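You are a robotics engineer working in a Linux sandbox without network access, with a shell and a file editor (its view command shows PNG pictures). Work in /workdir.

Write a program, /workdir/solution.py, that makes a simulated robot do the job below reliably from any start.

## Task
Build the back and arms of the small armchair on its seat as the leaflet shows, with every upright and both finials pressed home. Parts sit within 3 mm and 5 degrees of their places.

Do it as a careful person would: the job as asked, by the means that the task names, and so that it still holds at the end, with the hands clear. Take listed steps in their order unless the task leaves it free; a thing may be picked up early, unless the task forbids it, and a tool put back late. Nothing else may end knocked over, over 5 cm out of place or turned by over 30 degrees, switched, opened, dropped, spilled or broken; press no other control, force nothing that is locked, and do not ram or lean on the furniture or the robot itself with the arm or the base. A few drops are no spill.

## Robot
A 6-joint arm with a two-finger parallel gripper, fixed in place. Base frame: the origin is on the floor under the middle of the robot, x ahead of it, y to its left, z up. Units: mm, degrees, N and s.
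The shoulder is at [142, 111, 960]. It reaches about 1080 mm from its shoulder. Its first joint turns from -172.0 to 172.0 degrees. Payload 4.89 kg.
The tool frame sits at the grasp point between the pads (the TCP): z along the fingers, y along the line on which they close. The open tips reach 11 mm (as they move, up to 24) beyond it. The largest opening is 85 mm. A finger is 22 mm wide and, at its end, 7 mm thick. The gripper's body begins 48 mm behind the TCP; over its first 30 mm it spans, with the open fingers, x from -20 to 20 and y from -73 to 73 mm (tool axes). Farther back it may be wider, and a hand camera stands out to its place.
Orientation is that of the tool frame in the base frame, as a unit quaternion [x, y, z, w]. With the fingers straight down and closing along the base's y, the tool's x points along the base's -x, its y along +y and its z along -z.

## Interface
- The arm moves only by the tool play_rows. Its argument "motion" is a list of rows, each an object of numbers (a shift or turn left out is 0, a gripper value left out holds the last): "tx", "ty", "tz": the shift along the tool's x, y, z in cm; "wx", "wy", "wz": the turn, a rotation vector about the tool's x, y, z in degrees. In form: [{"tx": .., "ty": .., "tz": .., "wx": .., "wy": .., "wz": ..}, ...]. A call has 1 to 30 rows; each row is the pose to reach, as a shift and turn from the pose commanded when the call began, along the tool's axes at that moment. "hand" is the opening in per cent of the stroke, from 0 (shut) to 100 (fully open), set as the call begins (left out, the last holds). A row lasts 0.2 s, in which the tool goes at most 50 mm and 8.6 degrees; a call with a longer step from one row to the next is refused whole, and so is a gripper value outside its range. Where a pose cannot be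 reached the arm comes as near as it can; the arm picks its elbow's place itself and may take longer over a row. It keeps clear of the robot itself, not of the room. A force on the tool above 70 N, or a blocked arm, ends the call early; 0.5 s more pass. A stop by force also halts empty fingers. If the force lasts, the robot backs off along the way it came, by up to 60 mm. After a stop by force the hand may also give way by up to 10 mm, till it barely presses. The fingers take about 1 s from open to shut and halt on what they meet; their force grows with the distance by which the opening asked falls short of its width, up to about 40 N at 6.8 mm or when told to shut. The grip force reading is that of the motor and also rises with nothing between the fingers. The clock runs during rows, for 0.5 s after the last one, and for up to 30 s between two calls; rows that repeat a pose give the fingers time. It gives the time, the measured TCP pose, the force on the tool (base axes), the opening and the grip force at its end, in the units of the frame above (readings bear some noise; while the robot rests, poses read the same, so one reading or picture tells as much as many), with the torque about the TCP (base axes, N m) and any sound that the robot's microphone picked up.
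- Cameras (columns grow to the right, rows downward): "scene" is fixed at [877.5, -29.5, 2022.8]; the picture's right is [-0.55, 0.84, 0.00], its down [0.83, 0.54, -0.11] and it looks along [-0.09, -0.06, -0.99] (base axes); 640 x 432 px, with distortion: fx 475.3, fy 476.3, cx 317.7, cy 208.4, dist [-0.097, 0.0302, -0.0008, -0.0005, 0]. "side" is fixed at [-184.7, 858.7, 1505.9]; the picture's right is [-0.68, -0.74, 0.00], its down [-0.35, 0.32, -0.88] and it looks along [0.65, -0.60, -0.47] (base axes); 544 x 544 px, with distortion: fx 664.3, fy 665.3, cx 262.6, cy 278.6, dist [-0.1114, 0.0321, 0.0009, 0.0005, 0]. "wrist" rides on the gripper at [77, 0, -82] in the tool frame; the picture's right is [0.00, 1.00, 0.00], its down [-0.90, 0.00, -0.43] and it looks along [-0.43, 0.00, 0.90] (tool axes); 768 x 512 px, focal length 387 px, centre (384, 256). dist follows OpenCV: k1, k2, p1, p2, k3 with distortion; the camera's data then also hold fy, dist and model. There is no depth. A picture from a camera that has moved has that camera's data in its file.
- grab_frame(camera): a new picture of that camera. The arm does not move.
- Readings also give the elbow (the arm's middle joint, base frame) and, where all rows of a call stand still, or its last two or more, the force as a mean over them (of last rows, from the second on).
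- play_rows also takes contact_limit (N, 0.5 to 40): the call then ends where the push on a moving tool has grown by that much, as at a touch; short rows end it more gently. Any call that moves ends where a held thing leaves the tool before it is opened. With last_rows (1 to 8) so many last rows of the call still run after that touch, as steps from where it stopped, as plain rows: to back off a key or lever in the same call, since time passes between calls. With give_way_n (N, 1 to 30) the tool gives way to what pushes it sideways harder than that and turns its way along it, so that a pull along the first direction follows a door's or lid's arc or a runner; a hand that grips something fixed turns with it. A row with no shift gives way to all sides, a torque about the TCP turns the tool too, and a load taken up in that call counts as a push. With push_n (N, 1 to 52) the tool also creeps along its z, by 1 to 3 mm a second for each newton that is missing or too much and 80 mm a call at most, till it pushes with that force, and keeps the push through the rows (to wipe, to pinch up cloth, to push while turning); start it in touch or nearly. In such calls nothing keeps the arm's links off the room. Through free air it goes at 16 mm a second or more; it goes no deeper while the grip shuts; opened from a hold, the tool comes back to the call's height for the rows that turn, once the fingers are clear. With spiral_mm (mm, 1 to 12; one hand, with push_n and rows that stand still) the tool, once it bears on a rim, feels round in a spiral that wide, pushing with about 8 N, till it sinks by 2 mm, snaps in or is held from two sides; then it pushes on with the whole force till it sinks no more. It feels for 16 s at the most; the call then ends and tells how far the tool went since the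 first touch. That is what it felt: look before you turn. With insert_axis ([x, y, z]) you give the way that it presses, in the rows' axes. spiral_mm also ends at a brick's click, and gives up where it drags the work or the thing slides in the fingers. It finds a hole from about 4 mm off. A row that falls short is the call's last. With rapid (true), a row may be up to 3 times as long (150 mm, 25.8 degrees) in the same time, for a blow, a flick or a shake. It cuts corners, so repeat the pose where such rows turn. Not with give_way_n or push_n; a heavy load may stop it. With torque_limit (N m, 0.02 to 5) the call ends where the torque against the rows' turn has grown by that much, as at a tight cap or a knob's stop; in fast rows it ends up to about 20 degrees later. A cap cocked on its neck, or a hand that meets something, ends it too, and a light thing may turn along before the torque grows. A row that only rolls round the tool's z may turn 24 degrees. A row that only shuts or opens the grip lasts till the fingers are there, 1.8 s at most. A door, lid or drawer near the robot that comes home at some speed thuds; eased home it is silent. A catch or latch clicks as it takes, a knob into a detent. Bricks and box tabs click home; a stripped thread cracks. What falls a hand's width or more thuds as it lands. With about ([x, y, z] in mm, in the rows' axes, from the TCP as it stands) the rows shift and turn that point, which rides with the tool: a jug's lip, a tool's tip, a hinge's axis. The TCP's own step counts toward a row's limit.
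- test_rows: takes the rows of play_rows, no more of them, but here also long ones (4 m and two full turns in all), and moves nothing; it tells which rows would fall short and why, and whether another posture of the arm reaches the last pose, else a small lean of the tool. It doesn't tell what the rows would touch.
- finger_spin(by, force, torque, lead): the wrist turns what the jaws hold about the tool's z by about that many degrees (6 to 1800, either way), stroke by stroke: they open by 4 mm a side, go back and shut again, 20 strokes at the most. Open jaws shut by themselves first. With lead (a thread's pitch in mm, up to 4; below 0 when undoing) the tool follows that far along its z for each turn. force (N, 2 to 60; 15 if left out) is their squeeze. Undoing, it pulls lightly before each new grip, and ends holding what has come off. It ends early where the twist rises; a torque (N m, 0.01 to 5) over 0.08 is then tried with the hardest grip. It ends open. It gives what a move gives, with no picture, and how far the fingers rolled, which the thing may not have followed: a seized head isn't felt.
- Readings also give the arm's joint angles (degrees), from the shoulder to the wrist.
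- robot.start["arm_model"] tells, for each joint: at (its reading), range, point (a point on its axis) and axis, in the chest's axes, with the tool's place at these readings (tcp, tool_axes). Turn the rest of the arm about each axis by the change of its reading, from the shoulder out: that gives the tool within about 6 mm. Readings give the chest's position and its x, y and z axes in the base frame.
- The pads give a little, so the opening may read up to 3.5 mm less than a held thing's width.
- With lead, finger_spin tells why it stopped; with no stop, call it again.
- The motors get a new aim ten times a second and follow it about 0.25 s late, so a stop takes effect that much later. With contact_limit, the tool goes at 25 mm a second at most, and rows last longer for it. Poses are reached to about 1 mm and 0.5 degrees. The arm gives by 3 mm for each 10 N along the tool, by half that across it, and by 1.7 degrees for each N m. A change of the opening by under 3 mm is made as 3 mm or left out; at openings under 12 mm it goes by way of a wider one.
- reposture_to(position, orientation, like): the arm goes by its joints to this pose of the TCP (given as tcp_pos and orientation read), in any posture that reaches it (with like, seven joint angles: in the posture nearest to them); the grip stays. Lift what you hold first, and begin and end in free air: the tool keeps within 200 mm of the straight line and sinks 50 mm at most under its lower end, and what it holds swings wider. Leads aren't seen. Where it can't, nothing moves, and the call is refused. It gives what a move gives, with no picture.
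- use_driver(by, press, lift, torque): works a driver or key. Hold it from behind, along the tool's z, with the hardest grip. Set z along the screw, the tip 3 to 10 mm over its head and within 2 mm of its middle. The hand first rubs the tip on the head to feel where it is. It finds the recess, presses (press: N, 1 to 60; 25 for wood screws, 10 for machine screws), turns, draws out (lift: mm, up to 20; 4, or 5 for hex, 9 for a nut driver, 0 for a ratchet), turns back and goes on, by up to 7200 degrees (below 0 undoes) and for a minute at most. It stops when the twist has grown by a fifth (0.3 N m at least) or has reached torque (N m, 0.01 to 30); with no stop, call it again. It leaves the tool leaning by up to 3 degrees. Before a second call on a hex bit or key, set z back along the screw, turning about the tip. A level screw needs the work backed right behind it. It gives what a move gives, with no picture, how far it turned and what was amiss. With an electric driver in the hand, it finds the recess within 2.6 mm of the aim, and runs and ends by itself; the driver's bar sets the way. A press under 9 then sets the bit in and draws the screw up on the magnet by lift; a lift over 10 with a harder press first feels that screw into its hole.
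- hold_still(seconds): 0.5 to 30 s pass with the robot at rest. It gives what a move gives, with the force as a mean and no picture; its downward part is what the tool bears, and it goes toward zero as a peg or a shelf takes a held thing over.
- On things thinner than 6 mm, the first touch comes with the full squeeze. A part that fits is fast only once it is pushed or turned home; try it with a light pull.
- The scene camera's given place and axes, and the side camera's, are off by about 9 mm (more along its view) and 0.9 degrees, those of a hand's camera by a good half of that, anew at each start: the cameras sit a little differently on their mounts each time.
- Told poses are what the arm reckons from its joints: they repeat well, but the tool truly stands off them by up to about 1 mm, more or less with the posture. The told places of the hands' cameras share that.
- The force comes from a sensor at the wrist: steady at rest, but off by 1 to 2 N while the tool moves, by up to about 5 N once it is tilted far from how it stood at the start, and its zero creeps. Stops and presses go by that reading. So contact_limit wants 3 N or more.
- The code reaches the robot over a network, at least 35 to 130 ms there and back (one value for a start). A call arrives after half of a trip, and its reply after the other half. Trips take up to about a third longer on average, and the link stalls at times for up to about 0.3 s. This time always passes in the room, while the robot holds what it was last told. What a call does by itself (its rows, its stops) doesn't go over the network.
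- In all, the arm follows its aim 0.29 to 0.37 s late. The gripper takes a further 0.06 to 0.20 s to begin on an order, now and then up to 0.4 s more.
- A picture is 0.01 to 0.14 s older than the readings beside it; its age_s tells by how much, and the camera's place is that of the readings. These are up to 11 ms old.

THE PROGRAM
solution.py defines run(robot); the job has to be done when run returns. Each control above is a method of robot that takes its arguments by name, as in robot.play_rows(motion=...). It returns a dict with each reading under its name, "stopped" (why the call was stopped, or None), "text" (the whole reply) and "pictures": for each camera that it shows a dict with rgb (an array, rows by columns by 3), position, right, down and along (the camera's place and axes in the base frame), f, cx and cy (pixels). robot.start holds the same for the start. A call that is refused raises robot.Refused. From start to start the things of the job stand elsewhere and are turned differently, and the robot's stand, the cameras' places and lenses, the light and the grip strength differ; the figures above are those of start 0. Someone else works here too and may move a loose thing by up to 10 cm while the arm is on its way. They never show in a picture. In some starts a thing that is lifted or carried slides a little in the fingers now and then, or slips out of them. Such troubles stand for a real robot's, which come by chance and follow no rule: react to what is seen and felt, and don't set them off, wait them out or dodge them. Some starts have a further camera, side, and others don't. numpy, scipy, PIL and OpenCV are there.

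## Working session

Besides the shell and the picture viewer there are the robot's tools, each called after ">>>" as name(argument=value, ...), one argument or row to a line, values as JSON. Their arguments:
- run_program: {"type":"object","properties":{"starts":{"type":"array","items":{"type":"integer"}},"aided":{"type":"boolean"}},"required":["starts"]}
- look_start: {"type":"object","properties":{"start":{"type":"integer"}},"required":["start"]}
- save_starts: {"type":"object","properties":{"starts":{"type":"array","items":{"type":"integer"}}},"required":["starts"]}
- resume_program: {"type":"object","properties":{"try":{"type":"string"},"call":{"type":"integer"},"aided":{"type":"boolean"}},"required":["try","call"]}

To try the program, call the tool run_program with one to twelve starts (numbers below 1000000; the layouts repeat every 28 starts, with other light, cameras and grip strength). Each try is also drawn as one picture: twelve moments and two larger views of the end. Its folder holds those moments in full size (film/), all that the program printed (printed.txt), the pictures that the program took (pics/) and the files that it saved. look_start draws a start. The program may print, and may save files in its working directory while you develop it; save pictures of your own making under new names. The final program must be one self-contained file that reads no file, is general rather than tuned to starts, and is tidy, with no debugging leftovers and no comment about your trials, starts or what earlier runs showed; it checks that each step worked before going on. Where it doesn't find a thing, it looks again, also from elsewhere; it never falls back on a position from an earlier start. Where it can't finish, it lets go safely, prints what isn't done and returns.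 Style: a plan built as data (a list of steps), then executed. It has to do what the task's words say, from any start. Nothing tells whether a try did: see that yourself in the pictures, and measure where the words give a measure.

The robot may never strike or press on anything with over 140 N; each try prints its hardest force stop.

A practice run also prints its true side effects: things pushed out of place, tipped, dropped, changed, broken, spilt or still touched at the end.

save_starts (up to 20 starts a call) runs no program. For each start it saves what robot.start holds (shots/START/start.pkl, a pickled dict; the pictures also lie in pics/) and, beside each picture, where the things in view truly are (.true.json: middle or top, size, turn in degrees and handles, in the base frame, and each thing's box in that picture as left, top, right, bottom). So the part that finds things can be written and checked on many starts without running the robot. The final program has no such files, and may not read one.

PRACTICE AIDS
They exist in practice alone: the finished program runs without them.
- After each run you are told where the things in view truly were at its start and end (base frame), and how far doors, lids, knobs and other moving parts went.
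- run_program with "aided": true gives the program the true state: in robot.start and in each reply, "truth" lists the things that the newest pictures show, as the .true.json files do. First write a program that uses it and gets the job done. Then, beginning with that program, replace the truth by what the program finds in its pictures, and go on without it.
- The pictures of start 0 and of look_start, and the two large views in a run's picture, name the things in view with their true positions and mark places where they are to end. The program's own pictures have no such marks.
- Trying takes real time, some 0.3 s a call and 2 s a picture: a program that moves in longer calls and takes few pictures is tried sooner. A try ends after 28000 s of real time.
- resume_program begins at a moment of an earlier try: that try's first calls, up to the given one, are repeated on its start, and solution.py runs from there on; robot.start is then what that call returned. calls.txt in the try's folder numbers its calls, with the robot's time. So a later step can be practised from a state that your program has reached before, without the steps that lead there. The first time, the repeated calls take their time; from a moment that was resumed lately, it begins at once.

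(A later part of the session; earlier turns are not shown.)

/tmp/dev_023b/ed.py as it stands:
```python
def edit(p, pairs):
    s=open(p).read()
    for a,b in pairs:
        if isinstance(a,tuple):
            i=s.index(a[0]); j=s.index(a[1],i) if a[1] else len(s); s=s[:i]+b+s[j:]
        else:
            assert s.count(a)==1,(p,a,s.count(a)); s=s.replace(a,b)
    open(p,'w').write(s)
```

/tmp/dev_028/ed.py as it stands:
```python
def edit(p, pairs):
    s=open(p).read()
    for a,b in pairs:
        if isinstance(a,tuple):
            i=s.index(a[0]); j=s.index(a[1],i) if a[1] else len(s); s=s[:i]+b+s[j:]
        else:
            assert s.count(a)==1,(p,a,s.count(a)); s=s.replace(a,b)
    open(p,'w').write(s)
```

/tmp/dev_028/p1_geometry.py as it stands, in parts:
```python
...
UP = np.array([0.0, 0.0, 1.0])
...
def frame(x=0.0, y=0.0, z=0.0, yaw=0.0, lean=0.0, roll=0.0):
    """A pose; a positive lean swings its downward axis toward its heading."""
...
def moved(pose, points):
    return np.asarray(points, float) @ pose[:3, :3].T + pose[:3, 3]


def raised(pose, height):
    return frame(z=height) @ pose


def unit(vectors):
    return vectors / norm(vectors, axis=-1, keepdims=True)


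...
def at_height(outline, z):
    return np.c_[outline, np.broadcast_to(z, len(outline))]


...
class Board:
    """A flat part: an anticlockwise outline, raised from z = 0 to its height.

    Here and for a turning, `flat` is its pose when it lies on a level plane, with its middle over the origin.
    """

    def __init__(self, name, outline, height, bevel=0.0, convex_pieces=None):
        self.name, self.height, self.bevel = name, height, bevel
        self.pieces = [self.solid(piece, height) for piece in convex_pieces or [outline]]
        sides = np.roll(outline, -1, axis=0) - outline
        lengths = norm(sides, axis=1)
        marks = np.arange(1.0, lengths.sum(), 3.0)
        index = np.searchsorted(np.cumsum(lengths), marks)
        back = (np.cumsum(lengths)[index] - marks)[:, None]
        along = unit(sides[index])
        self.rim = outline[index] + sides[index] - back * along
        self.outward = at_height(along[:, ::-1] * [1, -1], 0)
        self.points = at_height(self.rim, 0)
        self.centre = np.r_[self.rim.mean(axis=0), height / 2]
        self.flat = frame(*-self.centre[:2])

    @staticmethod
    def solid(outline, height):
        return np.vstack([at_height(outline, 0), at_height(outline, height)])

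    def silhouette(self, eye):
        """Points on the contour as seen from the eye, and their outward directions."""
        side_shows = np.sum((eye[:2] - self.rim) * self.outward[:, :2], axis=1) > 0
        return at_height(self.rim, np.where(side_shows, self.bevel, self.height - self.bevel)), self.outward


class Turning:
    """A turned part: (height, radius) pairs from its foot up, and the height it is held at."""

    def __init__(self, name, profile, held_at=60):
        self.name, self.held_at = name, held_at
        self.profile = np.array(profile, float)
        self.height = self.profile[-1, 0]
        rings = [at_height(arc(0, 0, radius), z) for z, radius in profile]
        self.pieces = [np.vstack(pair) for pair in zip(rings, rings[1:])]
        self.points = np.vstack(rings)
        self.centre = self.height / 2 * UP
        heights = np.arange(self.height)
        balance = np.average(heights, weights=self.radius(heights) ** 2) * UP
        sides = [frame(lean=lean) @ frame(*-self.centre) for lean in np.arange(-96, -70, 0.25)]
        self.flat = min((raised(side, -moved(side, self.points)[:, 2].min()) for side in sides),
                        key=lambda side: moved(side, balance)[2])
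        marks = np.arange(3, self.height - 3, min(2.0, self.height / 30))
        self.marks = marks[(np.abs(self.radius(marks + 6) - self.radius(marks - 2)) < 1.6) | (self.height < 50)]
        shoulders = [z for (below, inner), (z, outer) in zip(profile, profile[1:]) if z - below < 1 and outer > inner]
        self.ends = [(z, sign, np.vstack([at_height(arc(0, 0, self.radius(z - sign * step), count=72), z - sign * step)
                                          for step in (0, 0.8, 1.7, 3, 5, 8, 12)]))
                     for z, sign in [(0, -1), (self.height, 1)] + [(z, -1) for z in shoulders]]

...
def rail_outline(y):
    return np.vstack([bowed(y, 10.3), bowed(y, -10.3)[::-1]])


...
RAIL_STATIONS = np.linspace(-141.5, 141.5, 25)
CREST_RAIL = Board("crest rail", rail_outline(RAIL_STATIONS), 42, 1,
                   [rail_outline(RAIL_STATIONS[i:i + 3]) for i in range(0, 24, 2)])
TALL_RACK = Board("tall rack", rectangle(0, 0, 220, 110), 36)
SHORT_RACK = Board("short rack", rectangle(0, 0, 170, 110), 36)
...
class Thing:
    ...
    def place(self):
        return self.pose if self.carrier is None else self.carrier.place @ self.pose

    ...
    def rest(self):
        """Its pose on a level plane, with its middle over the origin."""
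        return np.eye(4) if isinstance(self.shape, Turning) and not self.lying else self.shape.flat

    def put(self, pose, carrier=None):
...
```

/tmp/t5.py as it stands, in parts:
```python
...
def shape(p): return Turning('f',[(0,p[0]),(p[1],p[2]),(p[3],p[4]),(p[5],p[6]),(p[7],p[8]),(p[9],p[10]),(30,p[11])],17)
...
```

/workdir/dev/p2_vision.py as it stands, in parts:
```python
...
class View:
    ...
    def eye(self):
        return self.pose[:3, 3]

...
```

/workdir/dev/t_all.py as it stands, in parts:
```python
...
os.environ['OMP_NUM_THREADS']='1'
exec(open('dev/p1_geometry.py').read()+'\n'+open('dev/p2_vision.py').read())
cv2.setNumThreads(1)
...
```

>>> resume_program(
  try="runs/035_start5111",
  call=806,
  aided=true,
)

```text
start 5111: the program ran to its end; ended at 1377 s after 25 calls; force stops 0; side effects: none; picture: runs/038_start5111/film.png
truly, at the start (base frame, mm): chair arm middle [832.0, -348.0, 749.0], turned -84.0 degrees; chair arm middle [762.0, -456.0, 749.0], turned -103.0 degrees; curved crest rail middle [790.0, 433.0, 761.0], turned 4.0 degrees; back post middle [947.0, 283.0, 883.0], turned -86.0 degrees; back post middle [951.0, 227.0, 883.0], turned -86.0 degrees; long spindle middle [891.0, 279.0, 863.0], turned -86.0 degrees; long spindle middle [895.0, 223.0, 863.0], turned -86.0 degrees; long spindle middle [835.0, 275.0, 863.0], turned -86.0 degrees; long spindle middle [839.0, 219.0, 863.0], turned -86.0 degrees; long spindle middle [781.0, 243.0, 863.0], turned -86.0 degrees; arm stump middle [786.0, -218.0, 814.0], turned -92.0 degrees; arm stump middle [784.0, -274.0, 814.0], turned -92.0 degrees; short spindle middle [730.0, -216.0, 814.0], turned -92.0 degrees; short spindle middle [728.0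, -272.0, 814.0], turned -92.0 degrees; ball finial middle [674.0, -214.0, 791.0], turned -92.0 degrees; ball finial middle [672.0, -270.0, 791.0], turned -92.0 degrees
truly, at the end (base frame, mm): chair arm middle [759.0, 120.0, 876.0], turned -90.0 degrees; chair arm middle [760.0, -120.0, 876.0], turned -90.0 degrees; curved crest rail middle [761.0, 310.0, 761.0], turned 12.0 degrees; back post middle [848.0, 120.0, 882.0], turned -135.0 degrees; back post middle [849.0, -120.0, 882.0], turned -114.0 degrees; long spindle middle [864.0, 76.0, 861.0], turned -169.0 degrees; long spindle middle [864.0, -76.0, 861.0], turned -102.0 degrees; long spindle middle [872.0, 38.0, 861.0], turned -163.0 degrees; long spindle middle [872.0, -38.0, 861.0], turned -99.0 degrees; long spindle middle [874.0, 0.0, 861.0], turned -104.0 degrees; arm stump middle [682.0, -120.0, 812.0], turned -86.0 degrees; arm stump middle [682.0, 120.0, 812.0], turned -95.0 degrees; short spindle middle [766.0, -120.0, 812.0], turned -84.0 degrees; short spindle middle [765.0, 120.0, 812.0], turned -61.0 degrees; ball finial middle [674.0, -214.0, 791.0], turned -92.0 degrees; ball finial middle [672.0, -270.0, 791.0], turned -92.0 degrees
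                                                                                                                                                                                                                                                                                                                                                                                                                                                                                                                                                                                                                                                                                                                                                                                                                                                                                                                                                                                                             
.                                                                                                                                                                                                                                                                                                                                                                                                                                                                                                                                                                                                                                                                                                                                                                                                                                                                                                                                                                                                                                                                                                                                                                                                                                                                                                                                                                                                                                                                                 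                                                                           
calls 831 real 30 cpu 2
```

>>> resume_program(
  try="runs/035_start5111",
  call=806,
  aided=true,
)

```text
start 5111: the program ran to its end; ended at 1377 s after 25 calls; force stops 0; side effects: none; picture: runs/039_start5111/film.png
truly, at the start (base frame, mm): chair arm middle [832.0, -348.0, 749.0], turned -84.0 degrees; chair arm middle [762.0, -456.0, 749.0], turned -103.0 degrees; curved crest rail middle [790.0, 433.0, 761.0], turned 4.0 degrees; back post middle [947.0, 283.0, 883.0], turned -86.0 degrees; back post middle [951.0, 227.0, 883.0], turned -86.0 degrees; long spindle middle [891.0, 279.0, 863.0], turned -86.0 degrees; long spindle middle [895.0, 223.0, 863.0], turned -86.0 degrees; long spindle middle [835.0, 275.0, 863.0], turned -86.0 degrees; long spindle middle [839.0, 219.0, 863.0], turned -86.0 degrees; long spindle middle [781.0, 243.0, 863.0], turned -86.0 degrees; arm stump middle [786.0, -218.0, 814.0], turned -92.0 degrees; arm stump middle [784.0, -274.0, 814.0], turned -92.0 degrees; short spindle middle [730.0, -216.0, 814.0], turned -92.0 degrees; short spindle middle [728.0, -272.0, 814.0], turned -92.0 degrees; ball finial middle [674.0, -214.0, 791.0], turned -92.0 degrees; ball finial middle [672.0, -270.0, 791.0], turned -92.0 degrees
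truly, at the end (base frame, mm): chair arm middle [759.0, 120.0, 876.0], turned -90.0 degrees; chair arm middle [760.0, -120.0, 876.0], turned -90.0 degrees; curved crest rail middle [775.0, 381.0, 761.0], turned 6.0 degrees; back post middle [848.0, 120.0, 882.0], turned -135.0 degrees; back post middle [849.0, -120.0, 882.0], turned -114.0 degrees; long spindle middle [864.0, 76.0, 861.0], turned -169.0 degrees; long spindle middle [864.0, -76.0, 861.0], turned -102.0 degrees; long spindle middle [872.0, 38.0, 861.0], turned -163.0 degrees; long spindle middle [872.0, -38.0, 861.0], turned -99.0 degrees; long spindle middle [874.0, 0.0, 861.0], turned -104.0 degrees; arm stump middle [682.0, -120.0, 812.0], turned -86.0 degrees; arm stump middle [682.0, 120.0, 812.0], turned -95.0 degrees; short spindle middle [766.0, -120.0, 812.0], turned -84.0 degrees; short spindle middle [765.0, 120.0, 812.0], turned -61.0 degrees; ball finial middle [674.0, -214.0, 791.0], turned -92.0 degrees; ball finial middle [672.0, -270.0, 791.0], turned -92.0 degrees
                                                                                                                                                                                                                                                                                                                                                                                                                                                                                                                                                                                                                                                                                                                                                                                                                                                                                                                                                                                                             
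.                                                                                                                                                                                                                                                                                                                                                                                                                                                                                                                                                                                                                                                                                                                                                                                                                                                                                                                                                                                                                                                                                                                                                                                                                                                                                                                                                                                                                                                                                                                                                            
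calls 831 real 29 cpu 3
```

>>> resume_program(
  try="runs/035_start5111",
  call=806,
  aided=true,
)

```text
start 5111: the program ran to its end; ended at 1375 s after 23 calls; force stops 0; side effects: none; picture: runs/040_start5111/film.png
truly, at the start (base frame, mm): chair arm middle [832.0, -348.0, 749.0], turned -84.0 degrees; chair arm middle [762.0, -456.0, 749.0], turned -103.0 degrees; curved crest rail middle [790.0, 433.0, 761.0], turned 4.0 degrees; back post middle [947.0, 283.0, 883.0], turned -86.0 degrees; back post middle [951.0, 227.0, 883.0], turned -86.0 degrees; long spindle middle [891.0, 279.0, 863.0], turned -86.0 degrees; long spindle middle [895.0, 223.0, 863.0], turned -86.0 degrees; long spindle middle [835.0, 275.0, 863.0], turned -86.0 degrees; long spindle middle [839.0, 219.0, 863.0], turned -86.0 degrees; long spindle middle [781.0, 243.0, 863.0], turned -86.0 degrees; arm stump middle [786.0, -218.0, 814.0], turned -92.0 degrees; arm stump middle [784.0, -274.0, 814.0], turned -92.0 degrees; short spindle middle [730.0, -216.0, 814.0], turned -92.0 degrees; short spindle middle [728.0, -272.0, 814.0], turned -92.0 degrees; ball finial middle [674.0, -214.0, 791.0], turned -92.0 degrees; ball finial middle [672.0, -270.0, 791.0], turned -92.0 degrees
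truly, at the end (base frame, mm): chair arm middle [759.0, 120.0, 876.0], turned -90.0 degrees; chair arm middle [760.0, -120.0, 876.0], turned -90.0 degrees; curved crest rail middle [783.0, 489.0, 768.0], turned 45.0 degrees; back post middle [848.0, 120.0, 882.0], turned -135.0 degrees; back post middle [849.0, -120.0, 882.0], turned -114.0 degrees; long spindle middle [864.0, 76.0, 861.0], turned -169.0 degrees; long spindle middle [864.0, -76.0, 861.0], turned -102.0 degrees; long spindle middle [872.0, 38.0, 861.0], turned -163.0 degrees; long spindle middle [872.0, -38.0, 861.0], turned -99.0 degrees; long spindle middle [874.0, 0.0, 861.0], turned -104.0 degrees; arm stump middle [682.0, -120.0, 812.0], turned -86.0 degrees; arm stump middle [682.0, 120.0, 812.0], turned -95.0 degrees; short spindle middle [766.0, -120.0, 812.0], turned -84.0 degrees; short spindle middle [765.0, 120.0, 812.0], turned -61.0 degrees; ball finial middle [674.0, -214.0, 791.0], turned -92.0 degrees; ball finial middle [672.0, -270.0, 791.0], turned -92.0 degrees
                                                                                                                                                                                                                                                                                                                                                                                                                                                                                                                                                                                                                                                                                                                                                                                                                                                                                                                                                                                                             
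.                                                                                                                                                                                                                                                                                                                                                                                                                                                                                                                                                                                                                                                                                                                                                                                                                                                                                                                                                                                                                                                                                                                                                                                                                                                                                                                                                                                                                                                                                                                                                            
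calls 829 real 29 cpu 3
```

```bash
cd /workdir; grep -h "INJECT\|END" runs/03[7-9]_*/printed.txt runs/04*/printed.txt
```

```text
[822] INJECT [779.5 425.4 891.6]
[828] END [([775.0, 366.0, 768.0], -7.0, 90)]
[824] INJECT [778.9 424.6 892.4]
[830] END [([761.0, 310.0, 761.0], 12.0, 0)]
[824] INJECT [775.9 417.9 895.4]
[830] END [([775.0, 381.0, 761.0], 6.0, 0)]
[822] INJECT [789.7 451.6 867.6]
[828] END [([783.0, 489.0, 768.0], 45.0, 90)]
```

```bash
cd /workdir; cp -r dev /tmp/dev_036; python - <<'E'
import sys; sys.path.insert(0,'dev')
from ed import edit
edit('dev/p1_geometry.py',[
("""def unit(vectors):""","""def grounded(pose, points):
    \"\"\"The pose raised or lowered until the lowest of its points is at z = 0.\"\"\"
    return raised(pose, -moved(pose, points)[:, 2].min())


def unit(vectors):"""),
("""    Here and for a turning, `flat` is its pose when it lies on a level plane, with its middle over the origin.
""","""    Here and for a turning, `rests` are its poses on a level plane, with its middle over the origin: the first is
    upright, and `flat` is the one that it is likely to fall into.
"""),
("""convex_pieces=None):
        self.name""","""convex_pieces=None, falls=()):
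        self.name"""),
("""        along = unit(sides[index])
        self.rim = outline[index] + sides[index] - back * along
        self.outward = at_height(along[:, ::-1] * [1, -1], 0)
        self.points = at_height(self.rim, 0)
        self.centre = np.r_[self.rim.mean(axis=0), height / 2]
        self.flat = frame(*-self.centre[:2])
""","""        self.along = at_height(unit(sides[index]), 0)
        self.rim = at_height(outline[index] + sides[index], 0) - back * self.along
        self.points = self.solid(self.rim[:, :2], height)
        self.centre = self.points.mean(axis=0)
        self.rests = [grounded(turn @ frame(*-self.centre), self.points) for turn in (frame(), *falls)]
        self.flat = self.rests[0]
"""),
(("        side_shows = np.sum(","\n\nclass Turning"),
"""        outward = np.cross(self.along, UP)
        side_shows = np.sum((eye - self.rim) * outward, axis=1) > 0
        points, normals = [], []
        for z, sign in ((self.bevel, -1), (self.height - self.bevel, 1)):
            on_contour = side_shows != (sign * (eye[2] - z) > 0)
            points.append(self.rim[on_contour] + z * UP)
            across = unit(np.cross(self.along[on_contour], points[-1] - eye))
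            normals.append(across * np.sign(np.sum(across * (outward[on_contour] + sign * UP), axis=1))[:, None])
        return np.vstack(points), np.vstack(normals)
"""),
("""        self.flat = min((raised(side, -moved(side, self.points)[:, 2].min()) for side in sides),
                        key=lambda side: moved(side, balance)[2])
""","""        self.flat = min((grounded(side, self.points) for side in sides), key=lambda side: moved(side, balance)[2])
        self.rests = [frame(), self.flat]
"""),
("""                   [rail_outline(RAIL_STATIONS[i:i + 3]) for i in range(0, 24, 2)])
""","""                   [rail_outline(RAIL_STATIONS[i:i + 3]) for i in range(0, 24, 2)],
                   [frame(lean=-90), frame(lean=-90) @ frame(yaw=180), frame(lean=180)])
"""),
("""        return np.eye(4) if isinstance(self.shape, Turning) and not self.lying else self.shape.flat
""","""        return max(self.shape.rests, key=lambda rest: rest[2, :3] @ self.place[2, :3])
"""),
("""        \"\"\"Its pose on a level plane, with its middle over the origin.\"\"\"""","""        \"\"\"The resting pose of its shape that is nearest to its attitude.\"\"\""""),
])
E
grep -n "\.points\|\.rim\|\.outward" dev/p[2-4]*.py
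```

```text
dev/p2_vision.py:77:        self.points = np.stack([x, y, np.full(x.shape, float(z))], axis=-1)
dev/p2_vision.py:86:        self.points, self.corner = moved(pose, self.points), self.corner + pose[:2, 3]
dev/p2_vision.py:95:        pixels = view.project(self.points)
dev/p2_vision.py:120:            best = max(best, (float(scores[cell]), *self.points[cell][:2], float(yaw)))
dev/p2_vision.py:143:    allowed = norm(chart.points[..., :2] - anchor[:2], axis=-1) < within
dev/p2_vision.py:172:    values = view.sample(light, view.project(patch.points))
dev/p2_vision.py:177:    blurred[norm(patch.points - guess, axis=-1) > reach] = ground
dev/p2_vision.py:178:    centre = patch.points[np.unravel_index(blurred.argmin(), blurred.shape)].copy()
dev/p2_vision.py:288:    chart.paint(top, chart.points[(labels > 0) & (areas[labels] > areas[1:].max() / 5)], 1)
dev/p4_job.py:141:                         + [moved(part.pose, part.shape.points) for part in self.hand.load])
dev/p4_job.py:351:            rim = moved(pose, part.shape.points)
dev/p4_job.py:358:        height = LIFT + self.table - moved(tool @ self.held.pose, shape.points)[:, 2].min()
dev/p4_job.py:373:                points = np.vstack([hand_points(grip.opening), moved(inverse(grip.pose), part.shape.points)])
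dev/p4_job.py:383:        rim = moved(part.pose, part.shape.points)
dev/p4_job.py:596:            height = self.level_out(step.shape.points)
dev/p4_job.py:651:            view = self.look_at(moved(home, step.shape.points), bearing(home[:3, 3]), 25, 260)
dev/p4_job.py:669:        if not hand.lift(max(40 - relief.room(moved(part.place, part.shape.points), 3), 1)):
```

```bash
cd /workdir && wc -l dev/p*.py && cat dev/build.sh && cat dev/p1_geometry.py
```

```text
  289 dev/p1_geometry.py
  313 dev/p2_vision.py
  267 dev/p3_motion.py
  779 dev/p4_job.py
   16 dev/prof.py
   24 dev/prof2.py
 1688 total
#!/bin/bash
cd /workdir
python - "$@" <<'P'
import sys
parts=[open(f'dev/{n}.py').read().strip('\n') for n in ('p1_geometry','p2_vision','p3_motion','p4_job')]
text='\n\n\n'.join(parts)+'\n'
for extra in sys.argv[1:]:
    text+=open(f'dev/{extra}.py').read()
open('solution.py','w').write(text)
compile(text,'solution.py','exec')
P
"""Builds the back and arms of the small armchair on its seat, in the leaflet's order.

The fixed camera finds things roughly; the wrist camera, calibrated on the seat's holes, finds them
exactly, both where they lie and in the fingers. Units: mm, degrees, N. Poses are 4x4 matrices.
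"""
from contextlib import suppress
from dataclasses import dataclass, field
from functools import lru_cache
from itertools import cycle, product, takewhile

import cv2
import numpy as np
from scipy.ndimage import gaussian_filter1d, map_coordinates
from scipy.optimize import least_squares
from scipy.spatial.transform import Rotation


class Trouble(Exception):
    """A step did not work out, but may if tried again."""


class DeadEnd(Exception):
    """The job can't be taken further."""


# ---------------------------------------------------------------- frames

UP = np.array([0.0, 0.0, 1.0])
FINGERS_DOWN = np.diag([-1.0, 1.0, -1.0, 1.0])
inverse = np.linalg.inv
norm = np.linalg.norm


def frame(x=0.0, y=0.0, z=0.0, yaw=0.0, lean=0.0, roll=0.0):
    """A pose; a positive lean swings its downward axis toward its heading."""
    pose = np.eye(4)
    if yaw or lean or roll:
        pose[:3, :3] = Rotation.from_euler("ZYX", [yaw, -lean, roll], degrees=True).as_matrix()
    pose[:3, 3] = x, y, z
    return pose


def coordinates(pose):
    """The arguments of frame() that give this pose."""
    yaw, pitch, roll = Rotation.from_matrix(pose[:3, :3]).as_euler("ZYX", degrees=True)
    return np.array([*pose[:3, 3], yaw, -pitch, roll])


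def nudge(step):
    """The pose of a shift and a rotation vector."""
    pose = np.eye(4)
    pose[:3, :3] = Rotation.from_rotvec(step[3:], degrees=True).as_matrix()
    pose[:3, 3] = step[:3]
    return pose


def difference(a, b):
    """The shift and rotation vector that lead from pose a to pose b, in a's axes."""
    step = inverse(a) @ b
    return np.r_[step[:3, 3], Rotation.from_matrix(step[:3, :3]).as_rotvec(degrees=True)]


def moved(pose, points):
    return np.asarray(points, float) @ pose[:3, :3].T + pose[:3, 3]


def raised(pose, height):
    return frame(z=height) @ pose


def grounded(pose, points):
    """The pose raised or lowered until the lowest of its points is at z = 0."""
    return raised(pose, -moved(pose, points)[:, 2].min())


def unit(vectors):
    return vectors / norm(vectors, axis=-1, keepdims=True)


def wrapped(angle):
    return (angle + 180) % 360 - 180


def arc(x, y, radius, first=0, last=360, count=12):
    angles = np.radians(np.linspace(first, last, count, endpoint=last - first < 360))
    return np.c_[x + radius * np.cos(angles), y + radius * np.sin(angles)]


def at_height(outline, z):
    return np.c_[outline, np.broadcast_to(z, len(outline))]


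def mirrored(half):
    return np.vstack([half, half[::-1] * [1, -1]])


def rectangle(x, y, length, width):
    return np.array([[1, 1], [-1, 1], [-1, -1], [1, -1]]) * [length / 2, width / 2] + [x, y]


# ---------------------------------------------------------------- the kit

class Board:
    """A flat part: an anticlockwise outline, raised from z = 0 to its height.

    Here and for a turning, `rests` are its poses on a level plane, with its middle over the origin: the first is
    upright, and `flat` is the one that it is likely to fall into.
    """

    def __init__(self, name, outline, height, bevel=0.0, convex_pieces=None, falls=()):
        self.name, self.height, self.bevel = name, height, bevel
        self.pieces = [self.solid(piece, height) for piece in convex_pieces or [outline]]
        sides = np.roll(outline, -1, axis=0) - outline
        lengths = norm(sides, axis=1)
        marks = np.arange(1.0, lengths.sum(), 3.0)
        index = np.searchsorted(np.cumsum(lengths), marks)
        back = (np.cumsum(lengths)[index] - marks)[:, None]
        self.along = at_height(unit(sides[index]), 0)
        self.rim = at_height(outline[index] + sides[index], 0) - back * self.along
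        self.points = self.solid(self.rim[:, :2], height)
        self.centre = self.points.mean(axis=0)
        self.rests = [grounded(turn @ frame(*-self.centre), self.points) for turn in (frame(), *falls)]
        self.flat = self.rests[0]

    @staticmethod
    def solid(outline, height):
        return np.vstack([at_height(outline, 0), at_height(outline, height)])

    def silhouette(self, eye):
        """Points on the contour as seen from the eye, and their outward directions."""
        outward = np.cross(self.along, UP)
        side_shows = np.sum((eye - self.rim) * outward, axis=1) > 0
        points, normals = [], []
        for z, sign in ((self.bevel, -1), (self.height - self.bevel, 1)):
            on_contour = side_shows != (sign * (eye[2] - z) > 0)
            points.append(self.rim[on_contour] + z * UP)
            across = unit(np.cross(self.along[on_contour], points[-1] - eye))
            normals.append(across * np.sign(np.sum(across * (outward[on_contour] + sign * UP), axis=1))[:, None])
        return np.vstack(points), np.vstack(normals)


class Turning:
    """A turned part: (height, radius) pairs from its foot up, and the height it is held at."""

    def __init__(self, name, profile, held_at=60):
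        self.name, self.held_at = name, held_at
        self.profile = np.array(profile, float)
        self.height = self.profile[-1, 0]
        rings = [at_height(arc(0, 0, radius), z) for z, radius in profile]
        self.pieces = [np.vstack(pair) for pair in zip(rings, rings[1:])]
        self.points = np.vstack(rings)
        self.centre = self.height / 2 * UP
        heights = np.arange(self.height)
        balance = np.average(heights, weights=self.radius(heights) ** 2) * UP
        sides = [frame(lean=lean) @ frame(*-self.centre) for lean in np.arange(-96, -70, 0.25)]
        self.flat = min((grounded(side, self.points) for side in sides), key=lambda side: moved(side, balance)[2])
        self.rests = [frame(), self.flat]
        marks = np.arange(3, self.height - 3, min(2.0, self.height / 30))
        self.marks = marks[(np.abs(self.radius(marks + 6) - self.radius(marks - 2)) < 1.6) | (self.height < 50)]
        shoulders = [z for (below, inner), (z, outer) in zip(profile, profile[1:]) if z - below < 1 and outer > inner]
        self.ends = [(z, sign, np.vstack([at_height(arc(0, 0, self.radius(z - sign * step), count=72), z - sign * step)
                                          for step in (0, 0.8, 1.7, 3, 5, 8, 12)]))
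                     for z, sign in [(0, -1), (self.height, 1)] + [(z, -1) for z in shoulders]]

    def radius(self, z):
        return np.interp(z, *self.profile.T)

    def silhouette(self, eye):
        """Points on the contour as seen from the eye, and their outward directions."""
        toward = unit(eye * [1, 1, 0])
        side = np.cross(UP, toward)
        radii, slopes = self.radius(self.marks), self.radius(self.marks + 0.5) - self.radius(self.marks - 0.5)
        cosines = (radii + slopes * (eye[2] - self.marks)) / norm(eye[:2])
        marks, radii, slopes, cosines = (a[np.abs(cosines) < 0.8, None] for a in (self.marks, radii, slopes, cosines))
        spokes = [cosines * toward + sign * np.sqrt(1 - cosines ** 2) * side for sign in (-1, 1)]
        points = [radii * spoke + marks * UP for spoke in spokes]
        outward = [spoke - slopes * UP for spoke in spokes]
        for z, sign, skin in self.ends:
            sight = unit(z * UP - eye)
            fan = arc(0, 0, 1, -60, 60, 15) @ [sign * unit(UP - sight * sight[2]), side]
            seen = (skin - eye) / ((skin - eye) @ sight)[:, None]
            points.append(skin[np.argmax(seen @ fan.T, axis=0)])
            outward.append(fan)
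        return np.vstack(points), np.vstack(outward)


def bow(y):
    """How far the chair's back curves out behind the line of its posts."""
    return 26 * (1 - (y / 120) ** 2)


def bowed(y, offset):
    return np.c_[bow(y) + offset, y]


def rail_outline(y):
    return np.vstack([bowed(y, 10.3), bowed(y, -10.3)[::-1]])


def tenon(radius, shoulder):
    return [(0, radius - 1.7), (1.7, radius), (HOLE_DEPTH, radius), (HOLE_DEPTH + 0.1, shoulder)]


HOLE_DEPTH, CHAMFER = 16, 1.1
LONG_SPINDLE = Turning("long spindle", tenon(4.95, 6.6) + [(33, 6.6), (75, 7.5), (205, 4), (228, 4), (230, 2.5)])
BACK_POST = Turning("back post", tenon(6.95, 10.4) + [(23, 10.4), (28, 9.2), (48, 12), (63, 12.8), (106, 8.9), (113, 12.1),
                                                      (121, 12.1), (121.1, 8), (182, 8), (212, 6), (269, 6), (271, 5)])
SHORT_SPINDLE = Turning("short spindle", tenon(4.95, 6.6) + [(29, 6.6), (58, 7.5), (121, 6), (121.1, 4), (130, 4),
                                                             (132, 2.5)])
ARM_STUMP = Turning("arm stump", tenon(5.95, 9) + [(23, 9), (27, 8), (46, 10.6), (60, 11.1), (103, 8), (115, 9), (121, 9),
                                                   (121.1, 5), (130, 5), (132, 3.5)])
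FINIAL = Turning("ball finial", [(0, 9.5), (6, 10.5), (6.5, 9.2), (11, 12), (17.6, 13.4), (24.8, 12.3), (30, 7.5)], 17)
CHAIR_ARM = Board("chair arm", mirrored(np.vstack([arc(1.6, 1.9, 14.5, 0, 89), arc(-176.8, 3, 17.5, 89, 180)])), 18, 1.5)
RAIL_STATIONS = np.linspace(-141.5, 141.5, 25)
CREST_RAIL = Board("crest rail", rail_outline(RAIL_STATIONS), 42, 1,
                   [rail_outline(RAIL_STATIONS[i:i + 3]) for i in range(0, 24, 2)],
                   [frame(lean=-90), frame(lean=-90) @ frame(yaw=180), frame(lean=180)])
TALL_RACK = Board("tall rack", rectangle(0, 0, 220, 110), 36)
SHORT_RACK = Board("short rack", rectangle(0, 0, 170, 110), 36)
SEAT = Board("seat", mirrored(np.vstack([bowed(np.linspace(0.1, 120, 9), 26), arc(-2, 120, 29, 25, 90),
                                         arc(-174, 119, 30, 90, 180)])), 22)
SEAT.pieces += [Board.solid(cleat * [1, sign], 14) for sign in (-1, 1) for cleat in (
    rectangle(-26, 158, 44, 18), rectangle(-133, 158, 44, 18), rectangle(59, 43, 18, 44), rectangle(-213, 43, 18, 44))]
LEAFLET = Board("leaflet", rectangle(0, 0, 174, 420), 277)
LEAFLET.pieces = [at_height(rectangle(x, 0, 14.5, 420), 1.6 * (rectangle(x, 0, 14.5, 420)[:, 0] + 87))
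                  for x in np.linspace(-80, 80, 12)]

# What each rack holds, as (shape, x, y, z) in the rack's frame.
STOCK = {
    TALL_RACK: [(LONG_SPINDLE, -84, 0, 8)] + [(shape, x, y, 8) for shape, x in (
        (LONG_SPINDLE, -28), (LONG_SPINDLE, 28), (BACK_POST, 84)) for y in (-28, 28)],
    SHORT_RACK: [(shape, x, y, z) for shape, x, z in (
        (FINIAL, -56, 36), (SHORT_SPINDLE, 0, 8), (ARM_STUMP, 56, 8)) for y in (-28, 28)],
}

# The seat's frame lies on the table midway between the posts, x toward the back.
FOOT = SEAT.height - HOLE_DEPTH
SIDES = (-120, 120)
SPINDLE_ROW = (-76, -38, 0, 38, 76)
SEAT_HOLES = np.array([(bow(y), y, 5) for y in SPINDLE_ROW]
                      + [(x, y, radius) for x, radius in ((0, 7), (-83, 5), (-166, 6)) for y in SIDES])
POST_TOP = FOOT + BACK_POST.height
ARM_LEVEL = FOOT + 121
RAIL_LEVEL = FOOT + 216
FINIAL_LEVEL = POST_TOP - 12
TABLE_HEIGHT = 740
NOWHERE = frame(-3000)


@dataclass(eq=False)
class Thing:
    """Something on the table; its pose is relative to its carrier, if it has one."""
    shape: object
    pose: np.ndarray = field(default_factory=lambda: NOWHERE)
    carrier: object = None
    load: list = field(default_factory=list)

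    @property
    def place(self):
        return self.pose if self.carrier is None else self.carrier.place @ self.pose

    @property
    def lying(self):
        return self.place[2, 2] < 0.7

    @property
    def rest(self):
        """The resting pose of its shape that is nearest to its attitude."""
        return max(self.shape.rests, key=lambda rest: rest[2, :3] @ self.place[2, :3])

    def put(self, pose, carrier=None):
        if self.carrier is not None:
            self.carrier.load.remove(self)
        self.pose, self.carrier = pose, carrier
        if carrier is not None:
            carrier.load.append(self)

    def pieces(self):
        """Its convex pieces and those of its load, in its own frame."""
        return self.shape.pieces + [moved(part.pose, piece) for part in self.load for piece in part.pieces()]


def stocked_rack(shape):
    rack = Thing(shape)
    for part, x, y, z in STOCK[shape]:
        Thing(part).put(frame(x, y, z), rack)
    return rack
```

```bash
cd /workdir && cat dev/p2_vision.py
```

```text
# ---------------------------------------------------------------- seeing

TABLE_AREA = (480, -900, 1300, 760)
TABLE_TINT = (-0.16, -0.07)
GLARE = 220
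FINGER_ROW = 288


class View:
    """A picture with its camera; rows from `last_row` on are hidden by the fingers."""

    def __init__(self, picture, last_row=None):
        self.told = np.eye(4)
        axes = np.array([picture["right"], picture["down"], picture["along"]], float).T
        self.told[:3, :3] = Rotation.from_matrix(axes).as_matrix()
        self.told[:3, 3] = picture["position"]
        self.pose = self.told
        self.focus = np.array([picture["f"], picture.get("fy", picture["f"])])
        self.centre = np.array([picture["cx"], picture["cy"]])
        self.distortion = picture.get("dist", np.zeros(5))
        self.rgb = np.asarray(picture["rgb"], np.float32)
        self.size = np.array([self.rgb.shape[1], last_row or self.rgb.shape[0]])

    @property
    def eye(self):
        return self.pose[:3, 3]

    def project(self, points):
        local = (np.asarray(points) - self.eye) @ self.pose[:3, :3]
        x, y = np.moveaxis(local[..., :2] / np.maximum(local[..., 2:], 1), -1, 0)
        k1, k2, p1, p2, k3 = self.distortion
        r2 = np.minimum(x * x + y * y, 2)
        gain = 1 + r2 * (k1 + r2 * (k2 + r2 * k3))
        bent = np.stack([x * gain + 2 * p1 * x * y + p2 * (r2 + 2 * x * x),
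                         y * gain + 2 * p2 * x * y + p1 * (r2 + 2 * y * y)], axis=-1)
        return bent * self.focus + self.centre

    def on_level(self, pixel, z):
        sight = self.pose[:3, :3] @ np.r_[(pixel - self.centre) / self.focus, 1]
        return self.eye + sight * (z - self.eye[2]) / sight[2]

    def shows(self, pixels, border=2):
        return np.all((pixels > border) & (pixels < self.size - border), axis=-1)

    @staticmethod
    def sample(image, pixels):
        return map_coordinates(image, [pixels[..., 1], pixels[..., 0]], order=1, mode="nearest")

    def tints(self):
        """Red over green and red over blue, counted from the table's own colour."""
        red, green, blue = np.moveaxis(cv2.GaussianBlur(self.rgb, (0, 0), 0.6) + 6, -1, 0)
        red = np.where(red > 250, np.maximum(red, 0.96 * green ** 2 / blue), red)  # as it was before glare cut it off
        tints = np.stack([(red - green) / (red + green), (red - blue) / (red + blue)], axis=-1)
        table = tints[green ** 2 > 1.35 * red * blue]
        return np.moveaxis(tints - (np.median(table, axis=0) if len(table) > 5000 else TABLE_TINT), -1, 0)

    def woodness(self):
        """1 on wood, -1 on anything else."""
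        over_green, over_blue = self.tints()
        return np.clip(np.minimum((over_green - 0.14) / 0.04, (over_blue - 0.15) / 0.05), -1, 1)

    def greenness(self):
        """1 on the bare table, 0 on anything else."""
        over_green, over_blue = self.tints()
        return 1.0 * ((over_green < 0.055) & (np.abs(over_blue) < 0.1))

    def brightness(self):
        return cv2.GaussianBlur(self.rgb[..., 1:].mean(axis=2), (0, 0), 0.5)


class Chart:
    """A grid over a level plane."""

    def __init__(self, area, cell, z=0.0):
        self.corner, self.cell, self.z = np.array(area[:2], float), cell, z
        x, y = np.meshgrid(np.arange(area[0], area[2], cell), np.arange(area[1], area[3], cell))
        self.points = np.stack([x, y, np.full(x.shape, float(z))], axis=-1)
        self.shape = x.shape

    @classmethod
    def around(cls, point, span, cell, z=0.0):
        half = cell * np.ceil(span / cell)
        return cls((*(point[:2] - half), *(point[:2] + half + cell / 2)), cell, z)

    def shift(self, pose):
        self.points, self.corner = moved(pose, self.points), self.corner + pose[:2, 3]

    def cells(self, points):
        """The rows and columns under the points."""
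        cells = np.round((points[:, 1::-1] - self.corner[::-1]) / self.cell).astype(int)
        return tuple(np.clip(cells, 0, np.array(self.shape) - 1).T)

    def lay_out(self, view, image):
        """The image as it falls on the plane, and 0 where the view doesn't reach."""
        pixels = view.project(self.points)
        return (view.sample(image, pixels) * view.shows(pixels, 0)).astype(np.float32)

    def paint(self, image, points, value):
        hull = cv2.convexHull(np.round((points[:, :2] - self.corner) / self.cell * 16).astype(np.int32))
        cv2.fillConvexPoly(image, hull, float(value), shift=4)

    def shadow(self, pieces, pose, eye):
        """The cells that the pieces hide from the eye."""
        mask = np.zeros(self.shape, np.float32)
        for piece in pieces:
            sight = moved(pose, piece) - eye
            self.paint(mask, eye + sight * np.clip((self.z - eye[2]) / np.minimum(sight[:, 2:], -1), 0, 8), 1)
        return mask

    def grown(self, image, margin):
        size = 2 * int(round(margin / self.cell)) + 1
        return cv2.dilate(image, cv2.getStructuringElement(cv2.MORPH_ELLIPSE, (size, size)))

    def best_match(self, image, stencils, allowed=1):
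        """The (score, x, y, yaw) at which one of the stencils, keyed by yaw, fits best."""
        best = (-np.inf, 0, 0, 0)
        for yaw, stencil in stencils:
            scores = cv2.filter2D(image, -1, stencil, borderType=cv2.BORDER_CONSTANT) * allowed
            cell = np.unravel_index(np.argmax(scores), scores.shape)
            best = max(best, (float(scores[cell]), *self.points[cell][:2], float(yaw)))
        return best


def match_shape(chart, wood, pieces, yaws, eye, anchor=None, within=np.inf):
    """Finds pieces on a chart of woodness, as they would look at the anchor or right under the eye.

    Returns the share of them that fits, and their pose.
    """
    anchor = eye if anchor is None else anchor
    base = frame(*anchor[:2], chart.z)
    reach = max(norm(piece[:, :2], axis=1).max() for piece in pieces)
    height = max(piece[:, 2].max() for piece in pieces)
    slant = (norm(anchor[:2] - eye[:2]) + reach) * height / max(eye[2] - chart.z - height, 100)
    patch = Chart.around(anchor, reach + slant + 25, chart.cell, chart.z)

    def inside(yaw):
        return patch.shadow(pieces, base @ frame(yaw=yaw), eye)

    def stencil(yaw):
        mask = inside(yaw)
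        return mask - 0.5 * (patch.grown(mask, 16) - patch.grown(mask, 4))

    allowed = norm(chart.points[..., :2] - anchor[:2], axis=-1) < within
    score, x, y, yaw = chart.best_match(wood, ((yaw, stencil(yaw)) for yaw in yaws), allowed)
    return score / np.abs(stencil(yaw)).sum(), frame(x, y, chart.z, yaw)


def match_holes(view, near, z):
    """The seat's pose to a few mm, by the pattern of its dark holes."""
    chart = Chart.around(near, 330, 2.0, z + SEAT.height)
    light = chart.lay_out(view, view.brightness())
    ground = cv2.medianBlur(np.clip(light, 0, 255).astype(np.uint8), 15).astype(np.float32)
    on_wood = cv2.medianBlur(((chart.lay_out(view, view.woodness()) > 0) | (light > GLARE)).astype(np.uint8), 15)
    dark = cv2.GaussianBlur(np.clip(1 - light / (ground + 1), 0, 0.6) * on_wood, (0, 0), 1.2)
    patch = Chart.around(np.zeros(2), 215, chart.cell)

    def stencil(yaw):
        mask = np.zeros(patch.shape, np.float32)
        for x, y, _ in moved(frame(yaw=yaw), SEAT_HOLES):
            patch.paint(mask, arc(x, y, 2), 1)
        return mask / mask.sum()

    score, x, y, yaw = chart.best_match(dark, ((yaw, stencil(yaw)) for yaw in range(-180, 180, 2)))
    return frame(x, y, z, yaw) if score > 0.25 else None


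def hole_centre(view, light, guess, radius, reach):
    """The pixel at the middle of a seat hole's mouth, or None where it doesn't show clearly near the guess."""
    patch = Chart.around(guess, reach + radius, 0.5, guess[2])
    if not view.shows(view.project(guess), 6):
        return None
    values = view.sample(light, view.project(patch.points))
    ground = np.percentile(values, 65)
    if values.min() > 0.6 * ground:
        return None
    blurred = cv2.GaussianBlur(np.minimum(values, 0.8 * ground), (0, 0), 5)
    blurred[norm(patch.points - guess, axis=-1) > reach] = ground
    centre = patch.points[np.unravel_index(blurred.argmin(), blurred.shape)].copy()
    spokes = at_height(arc(0, 0, 1, count=48), 0)
    radii = np.arange(radius + 4, radius - 3, -0.1)
    for _ in range(4):
        pixels = view.project(centre + spokes[:, None] * radii[:, None])
        values = view.sample(light, pixels)
        fall = -gaussian_filter1d(values, 2.5, axis=1, order=1)
        past_rim = np.cumsum(values < 0.66 * np.median(values[:, :8], axis=1).clip(0.8 * ground)[:, None], axis=1) > 0
        steepest = np.argmax(past_rim[:, :-1] & (np.diff(fall, axis=1) <= 0), axis=1)
        rim = (centre + spokes * radii[steepest, None])[(steepest > 3) & view.shows(pixels[:, 20], 0), :2]
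        if len(rim) < 28:
            return None
        circle = least_squares(lambda c: np.r_[norm(rim - c[:2], axis=1) - c[2], c[2] - radius], [*centre[:2], radius],
                               loss="soft_l1", f_scale=0.15)
        centre[:2] = circle.x[:2]
    clear = np.median(np.abs(circle.fun)) < 0.3 and abs(circle.x[2] - radius) < 0.7
    return view.project(centre) if clear else None


def calibrate(views, seat):
    """Fits the wrist camera's true mounting and the seat's pose to the holes in all views."""
    holes = at_height(SEAT_HOLES[:, :2], SEAT.height - CHAMFER)
    sightings = []
    for view in views:
        light = view.brightness()
        for hole, radius in zip(holes, SEAT_HOLES[:, 2]):
            pixel = hole_centre(view, light, moved(seat, hole), radius, 9)
            if pixel is not None:
                sightings.append((view, hole, pixel))
    if len(sightings) < 4 * len(views):
        raise Trouble("the seat's holes don't show clearly")

    def misfit(x):
        pose = seat @ frame(*x[6:])
        for view in views:
            view.pose = view.told @ nudge(x[:6])
        errors = [view.project(moved(pose, hole)) - pixel for view, hole, pixel in sightings]
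        return np.r_[np.ravel(errors), x[:3] / 10, x[3:6], (pose[2, 3] - TABLE_HEIGHT) / 2]

    fit = least_squares(misfit, np.zeros(10), loss="soft_l1", f_scale=0.5)
    return nudge(fit.x[:6]), seat @ frame(*fit.x[6:]), np.median(np.abs(misfit(fit.x)))


def find_edges(view, pixels, normals, span, on_green):
    """How far along each normal the clearest edge lies, and whether there is one."""
    steps = np.arange(-span - 2, span + 2.01, 0.25)
    lines = pixels[:, None] + normals[:, None] * steps[:, None]
    colours = np.stack([view.sample(view.rgb[..., c], lines) for c in range(3)], axis=-1)
    slopes = 4 * gaussian_filter1d(colours, 3, axis=1, order=1)
    strength = slopes[..., 1] - slopes[..., 0] if on_green else norm(slopes, axis=-1) / 2
    peaks = (strength >= np.roll(strength, 1, axis=1)) & (strength > np.roll(strength, -1, axis=1))
    peaks &= np.abs(steps) <= span
    best = np.argmax(peaks * np.sqrt(np.maximum(strength, 0)) * np.exp(-0.5 * (steps / span) ** 2), axis=1)
    rows = np.arange(len(best))
    before, peak, after = (strength[rows, np.clip(best + k, 0, len(steps) - 1)] for k in (-1, 0, 1))
    offsets = steps[best] + 0.125 * (after - before) / np.maximum(2 * peak - before - after, 1e-6)
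    return offsets, peaks[rows, best] & (peak > 1.5)


def fit_contour(view, shape, pose, spread, span, on_green=False, about=np.eye(4), above=-np.inf):
    """Refines a pose by the shape's contour; returns it and the share of the contour that fits.

    spread: the expected error of each shift and turn of the frame `about`; span: the search in pixels;
    above: the height in the shape's frame below which it is hidden.
    """
    x = np.zeros(7)  # the last unknown is how far blur pushes all edges outward

    def posed(x):
        return pose @ about @ nudge(x[:6] * spread) @ inverse(about)

    for search in (span, span, max(span / 2, 2), max(span / 4, 2), 2):
        eye = moved(inverse(posed(x)), view.eye)
        points, outward = shape.silhouette(eye)
        pixels, along, away = (view.project(moved(posed(x), points + 0.1 * step))
                               for step in (0, unit(np.cross(outward, points - eye)), outward))
        normals = unit(along - pixels)[:, ::-1] * [1, -1]
        normals *= np.sign(np.sum(normals * (away - pixels), axis=1))[:, None]
        offsets, clear = find_edges(view, pixels, normals, search, on_green)
        shown = view.shows(pixels, 4) & (points[:, 2] > above)
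        points, normals, edges = (a[shown & clear] for a in (points, normals, pixels + normals * offsets[:, None]))

        def misfit(x):
            return np.sum((view.project(moved(posed(x), points)) - edges) * normals, axis=1) + 0.5 * x[6]

        for _ in range(5):
            errors = misfit(x)
            slopes = np.stack([(misfit(x + 1e-3 * axis) - errors) / 1e-3 for axis in np.eye(7)], axis=1)
            weighted = slopes.T / (1 + (errors / (search / 4)) ** 2) / search
            x = x - np.linalg.solve(weighted @ slopes + np.eye(7), weighted @ errors + x)
    return posed(x), np.sum(np.abs(misfit(x)) < 1.2) / max(shown.sum(), 20)


def post_top(view, place, guesses):
    """The share of a post's top that fits, sought at some offsets from its place, and that top's middle."""
    foot = place - BACK_POST.height * UP
    fits = [fit_contour(view, BACK_POST, frame(*foot + guess), [2, 2, 0, 0, 0, 0], 10, above=BACK_POST.height - 12)
            for guess in guesses]
    pose, share = max(fits, key=lambda fit: fit[1])
    return share, moved(pose, BACK_POST.height * UP)


def table_top(view):
    """A chart of the table's area, and the cells of it that the table covers."""
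    chart = Chart(TABLE_AREA, 4.0, TABLE_HEIGHT)
    green = (chart.lay_out(view, view.greenness()) > 0.5).astype(np.uint8)
    _, labels, stats, _ = cv2.connectedComponentsWithStats(cv2.morphologyEx(green, cv2.MORPH_OPEN, np.ones((7, 7))))
    areas = stats[:, cv2.CC_STAT_AREA]
    if len(areas) < 2:
        raise Trouble("the table isn't to be seen")
    top = np.zeros(chart.shape, np.float32)
    chart.paint(top, chart.points[(labels > 0) & (areas[labels] > areas[1:].max() / 5)], 1)
    return chart, top


class Survey:
    """Where a picture shows wood on the table."""

    def __init__(self, view, chart, top):
        self.view, self.chart = view, chart
        wood = chart.lay_out(view, view.woodness())
        self.wood = np.where(chart.grown(top, 30) > 0, wood, -1)
        self.paper = top * np.where((chart.lay_out(view, view.greenness()) > 0.5) | (wood > 0), -1, 1).astype(np.float32)

    def discount(self, thing):
        """Leaves a known thing out of later searches."""
        known = self.chart.grown(self.chart.shadow(thing.pieces(), thing.place, self.view.eye), 6) > 0
        self.wood[known] = np.minimum(self.wood[known], 0)

    def find(self, thing):
        """The pose of the best match and the share of it that fits."""
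        image = self.paper if thing.shape is LEAFLET else self.wood
        own, laden = ([moved(thing.rest, piece) for piece in pieces] for pieces in (thing.shape.pieces, thing.pieces()))
        _, pose = match_shape(self.chart, image, own, range(0, 360, 6), self.view.eye)
        yaws = coordinates(pose)[3] + np.add.outer([0, 180], np.arange(-12, 13, 2)).ravel()
        share, pose = match_shape(self.chart, image, laden, yaws, self.view.eye, pose[:3, 3], 200)
        return pose @ thing.rest, share
```

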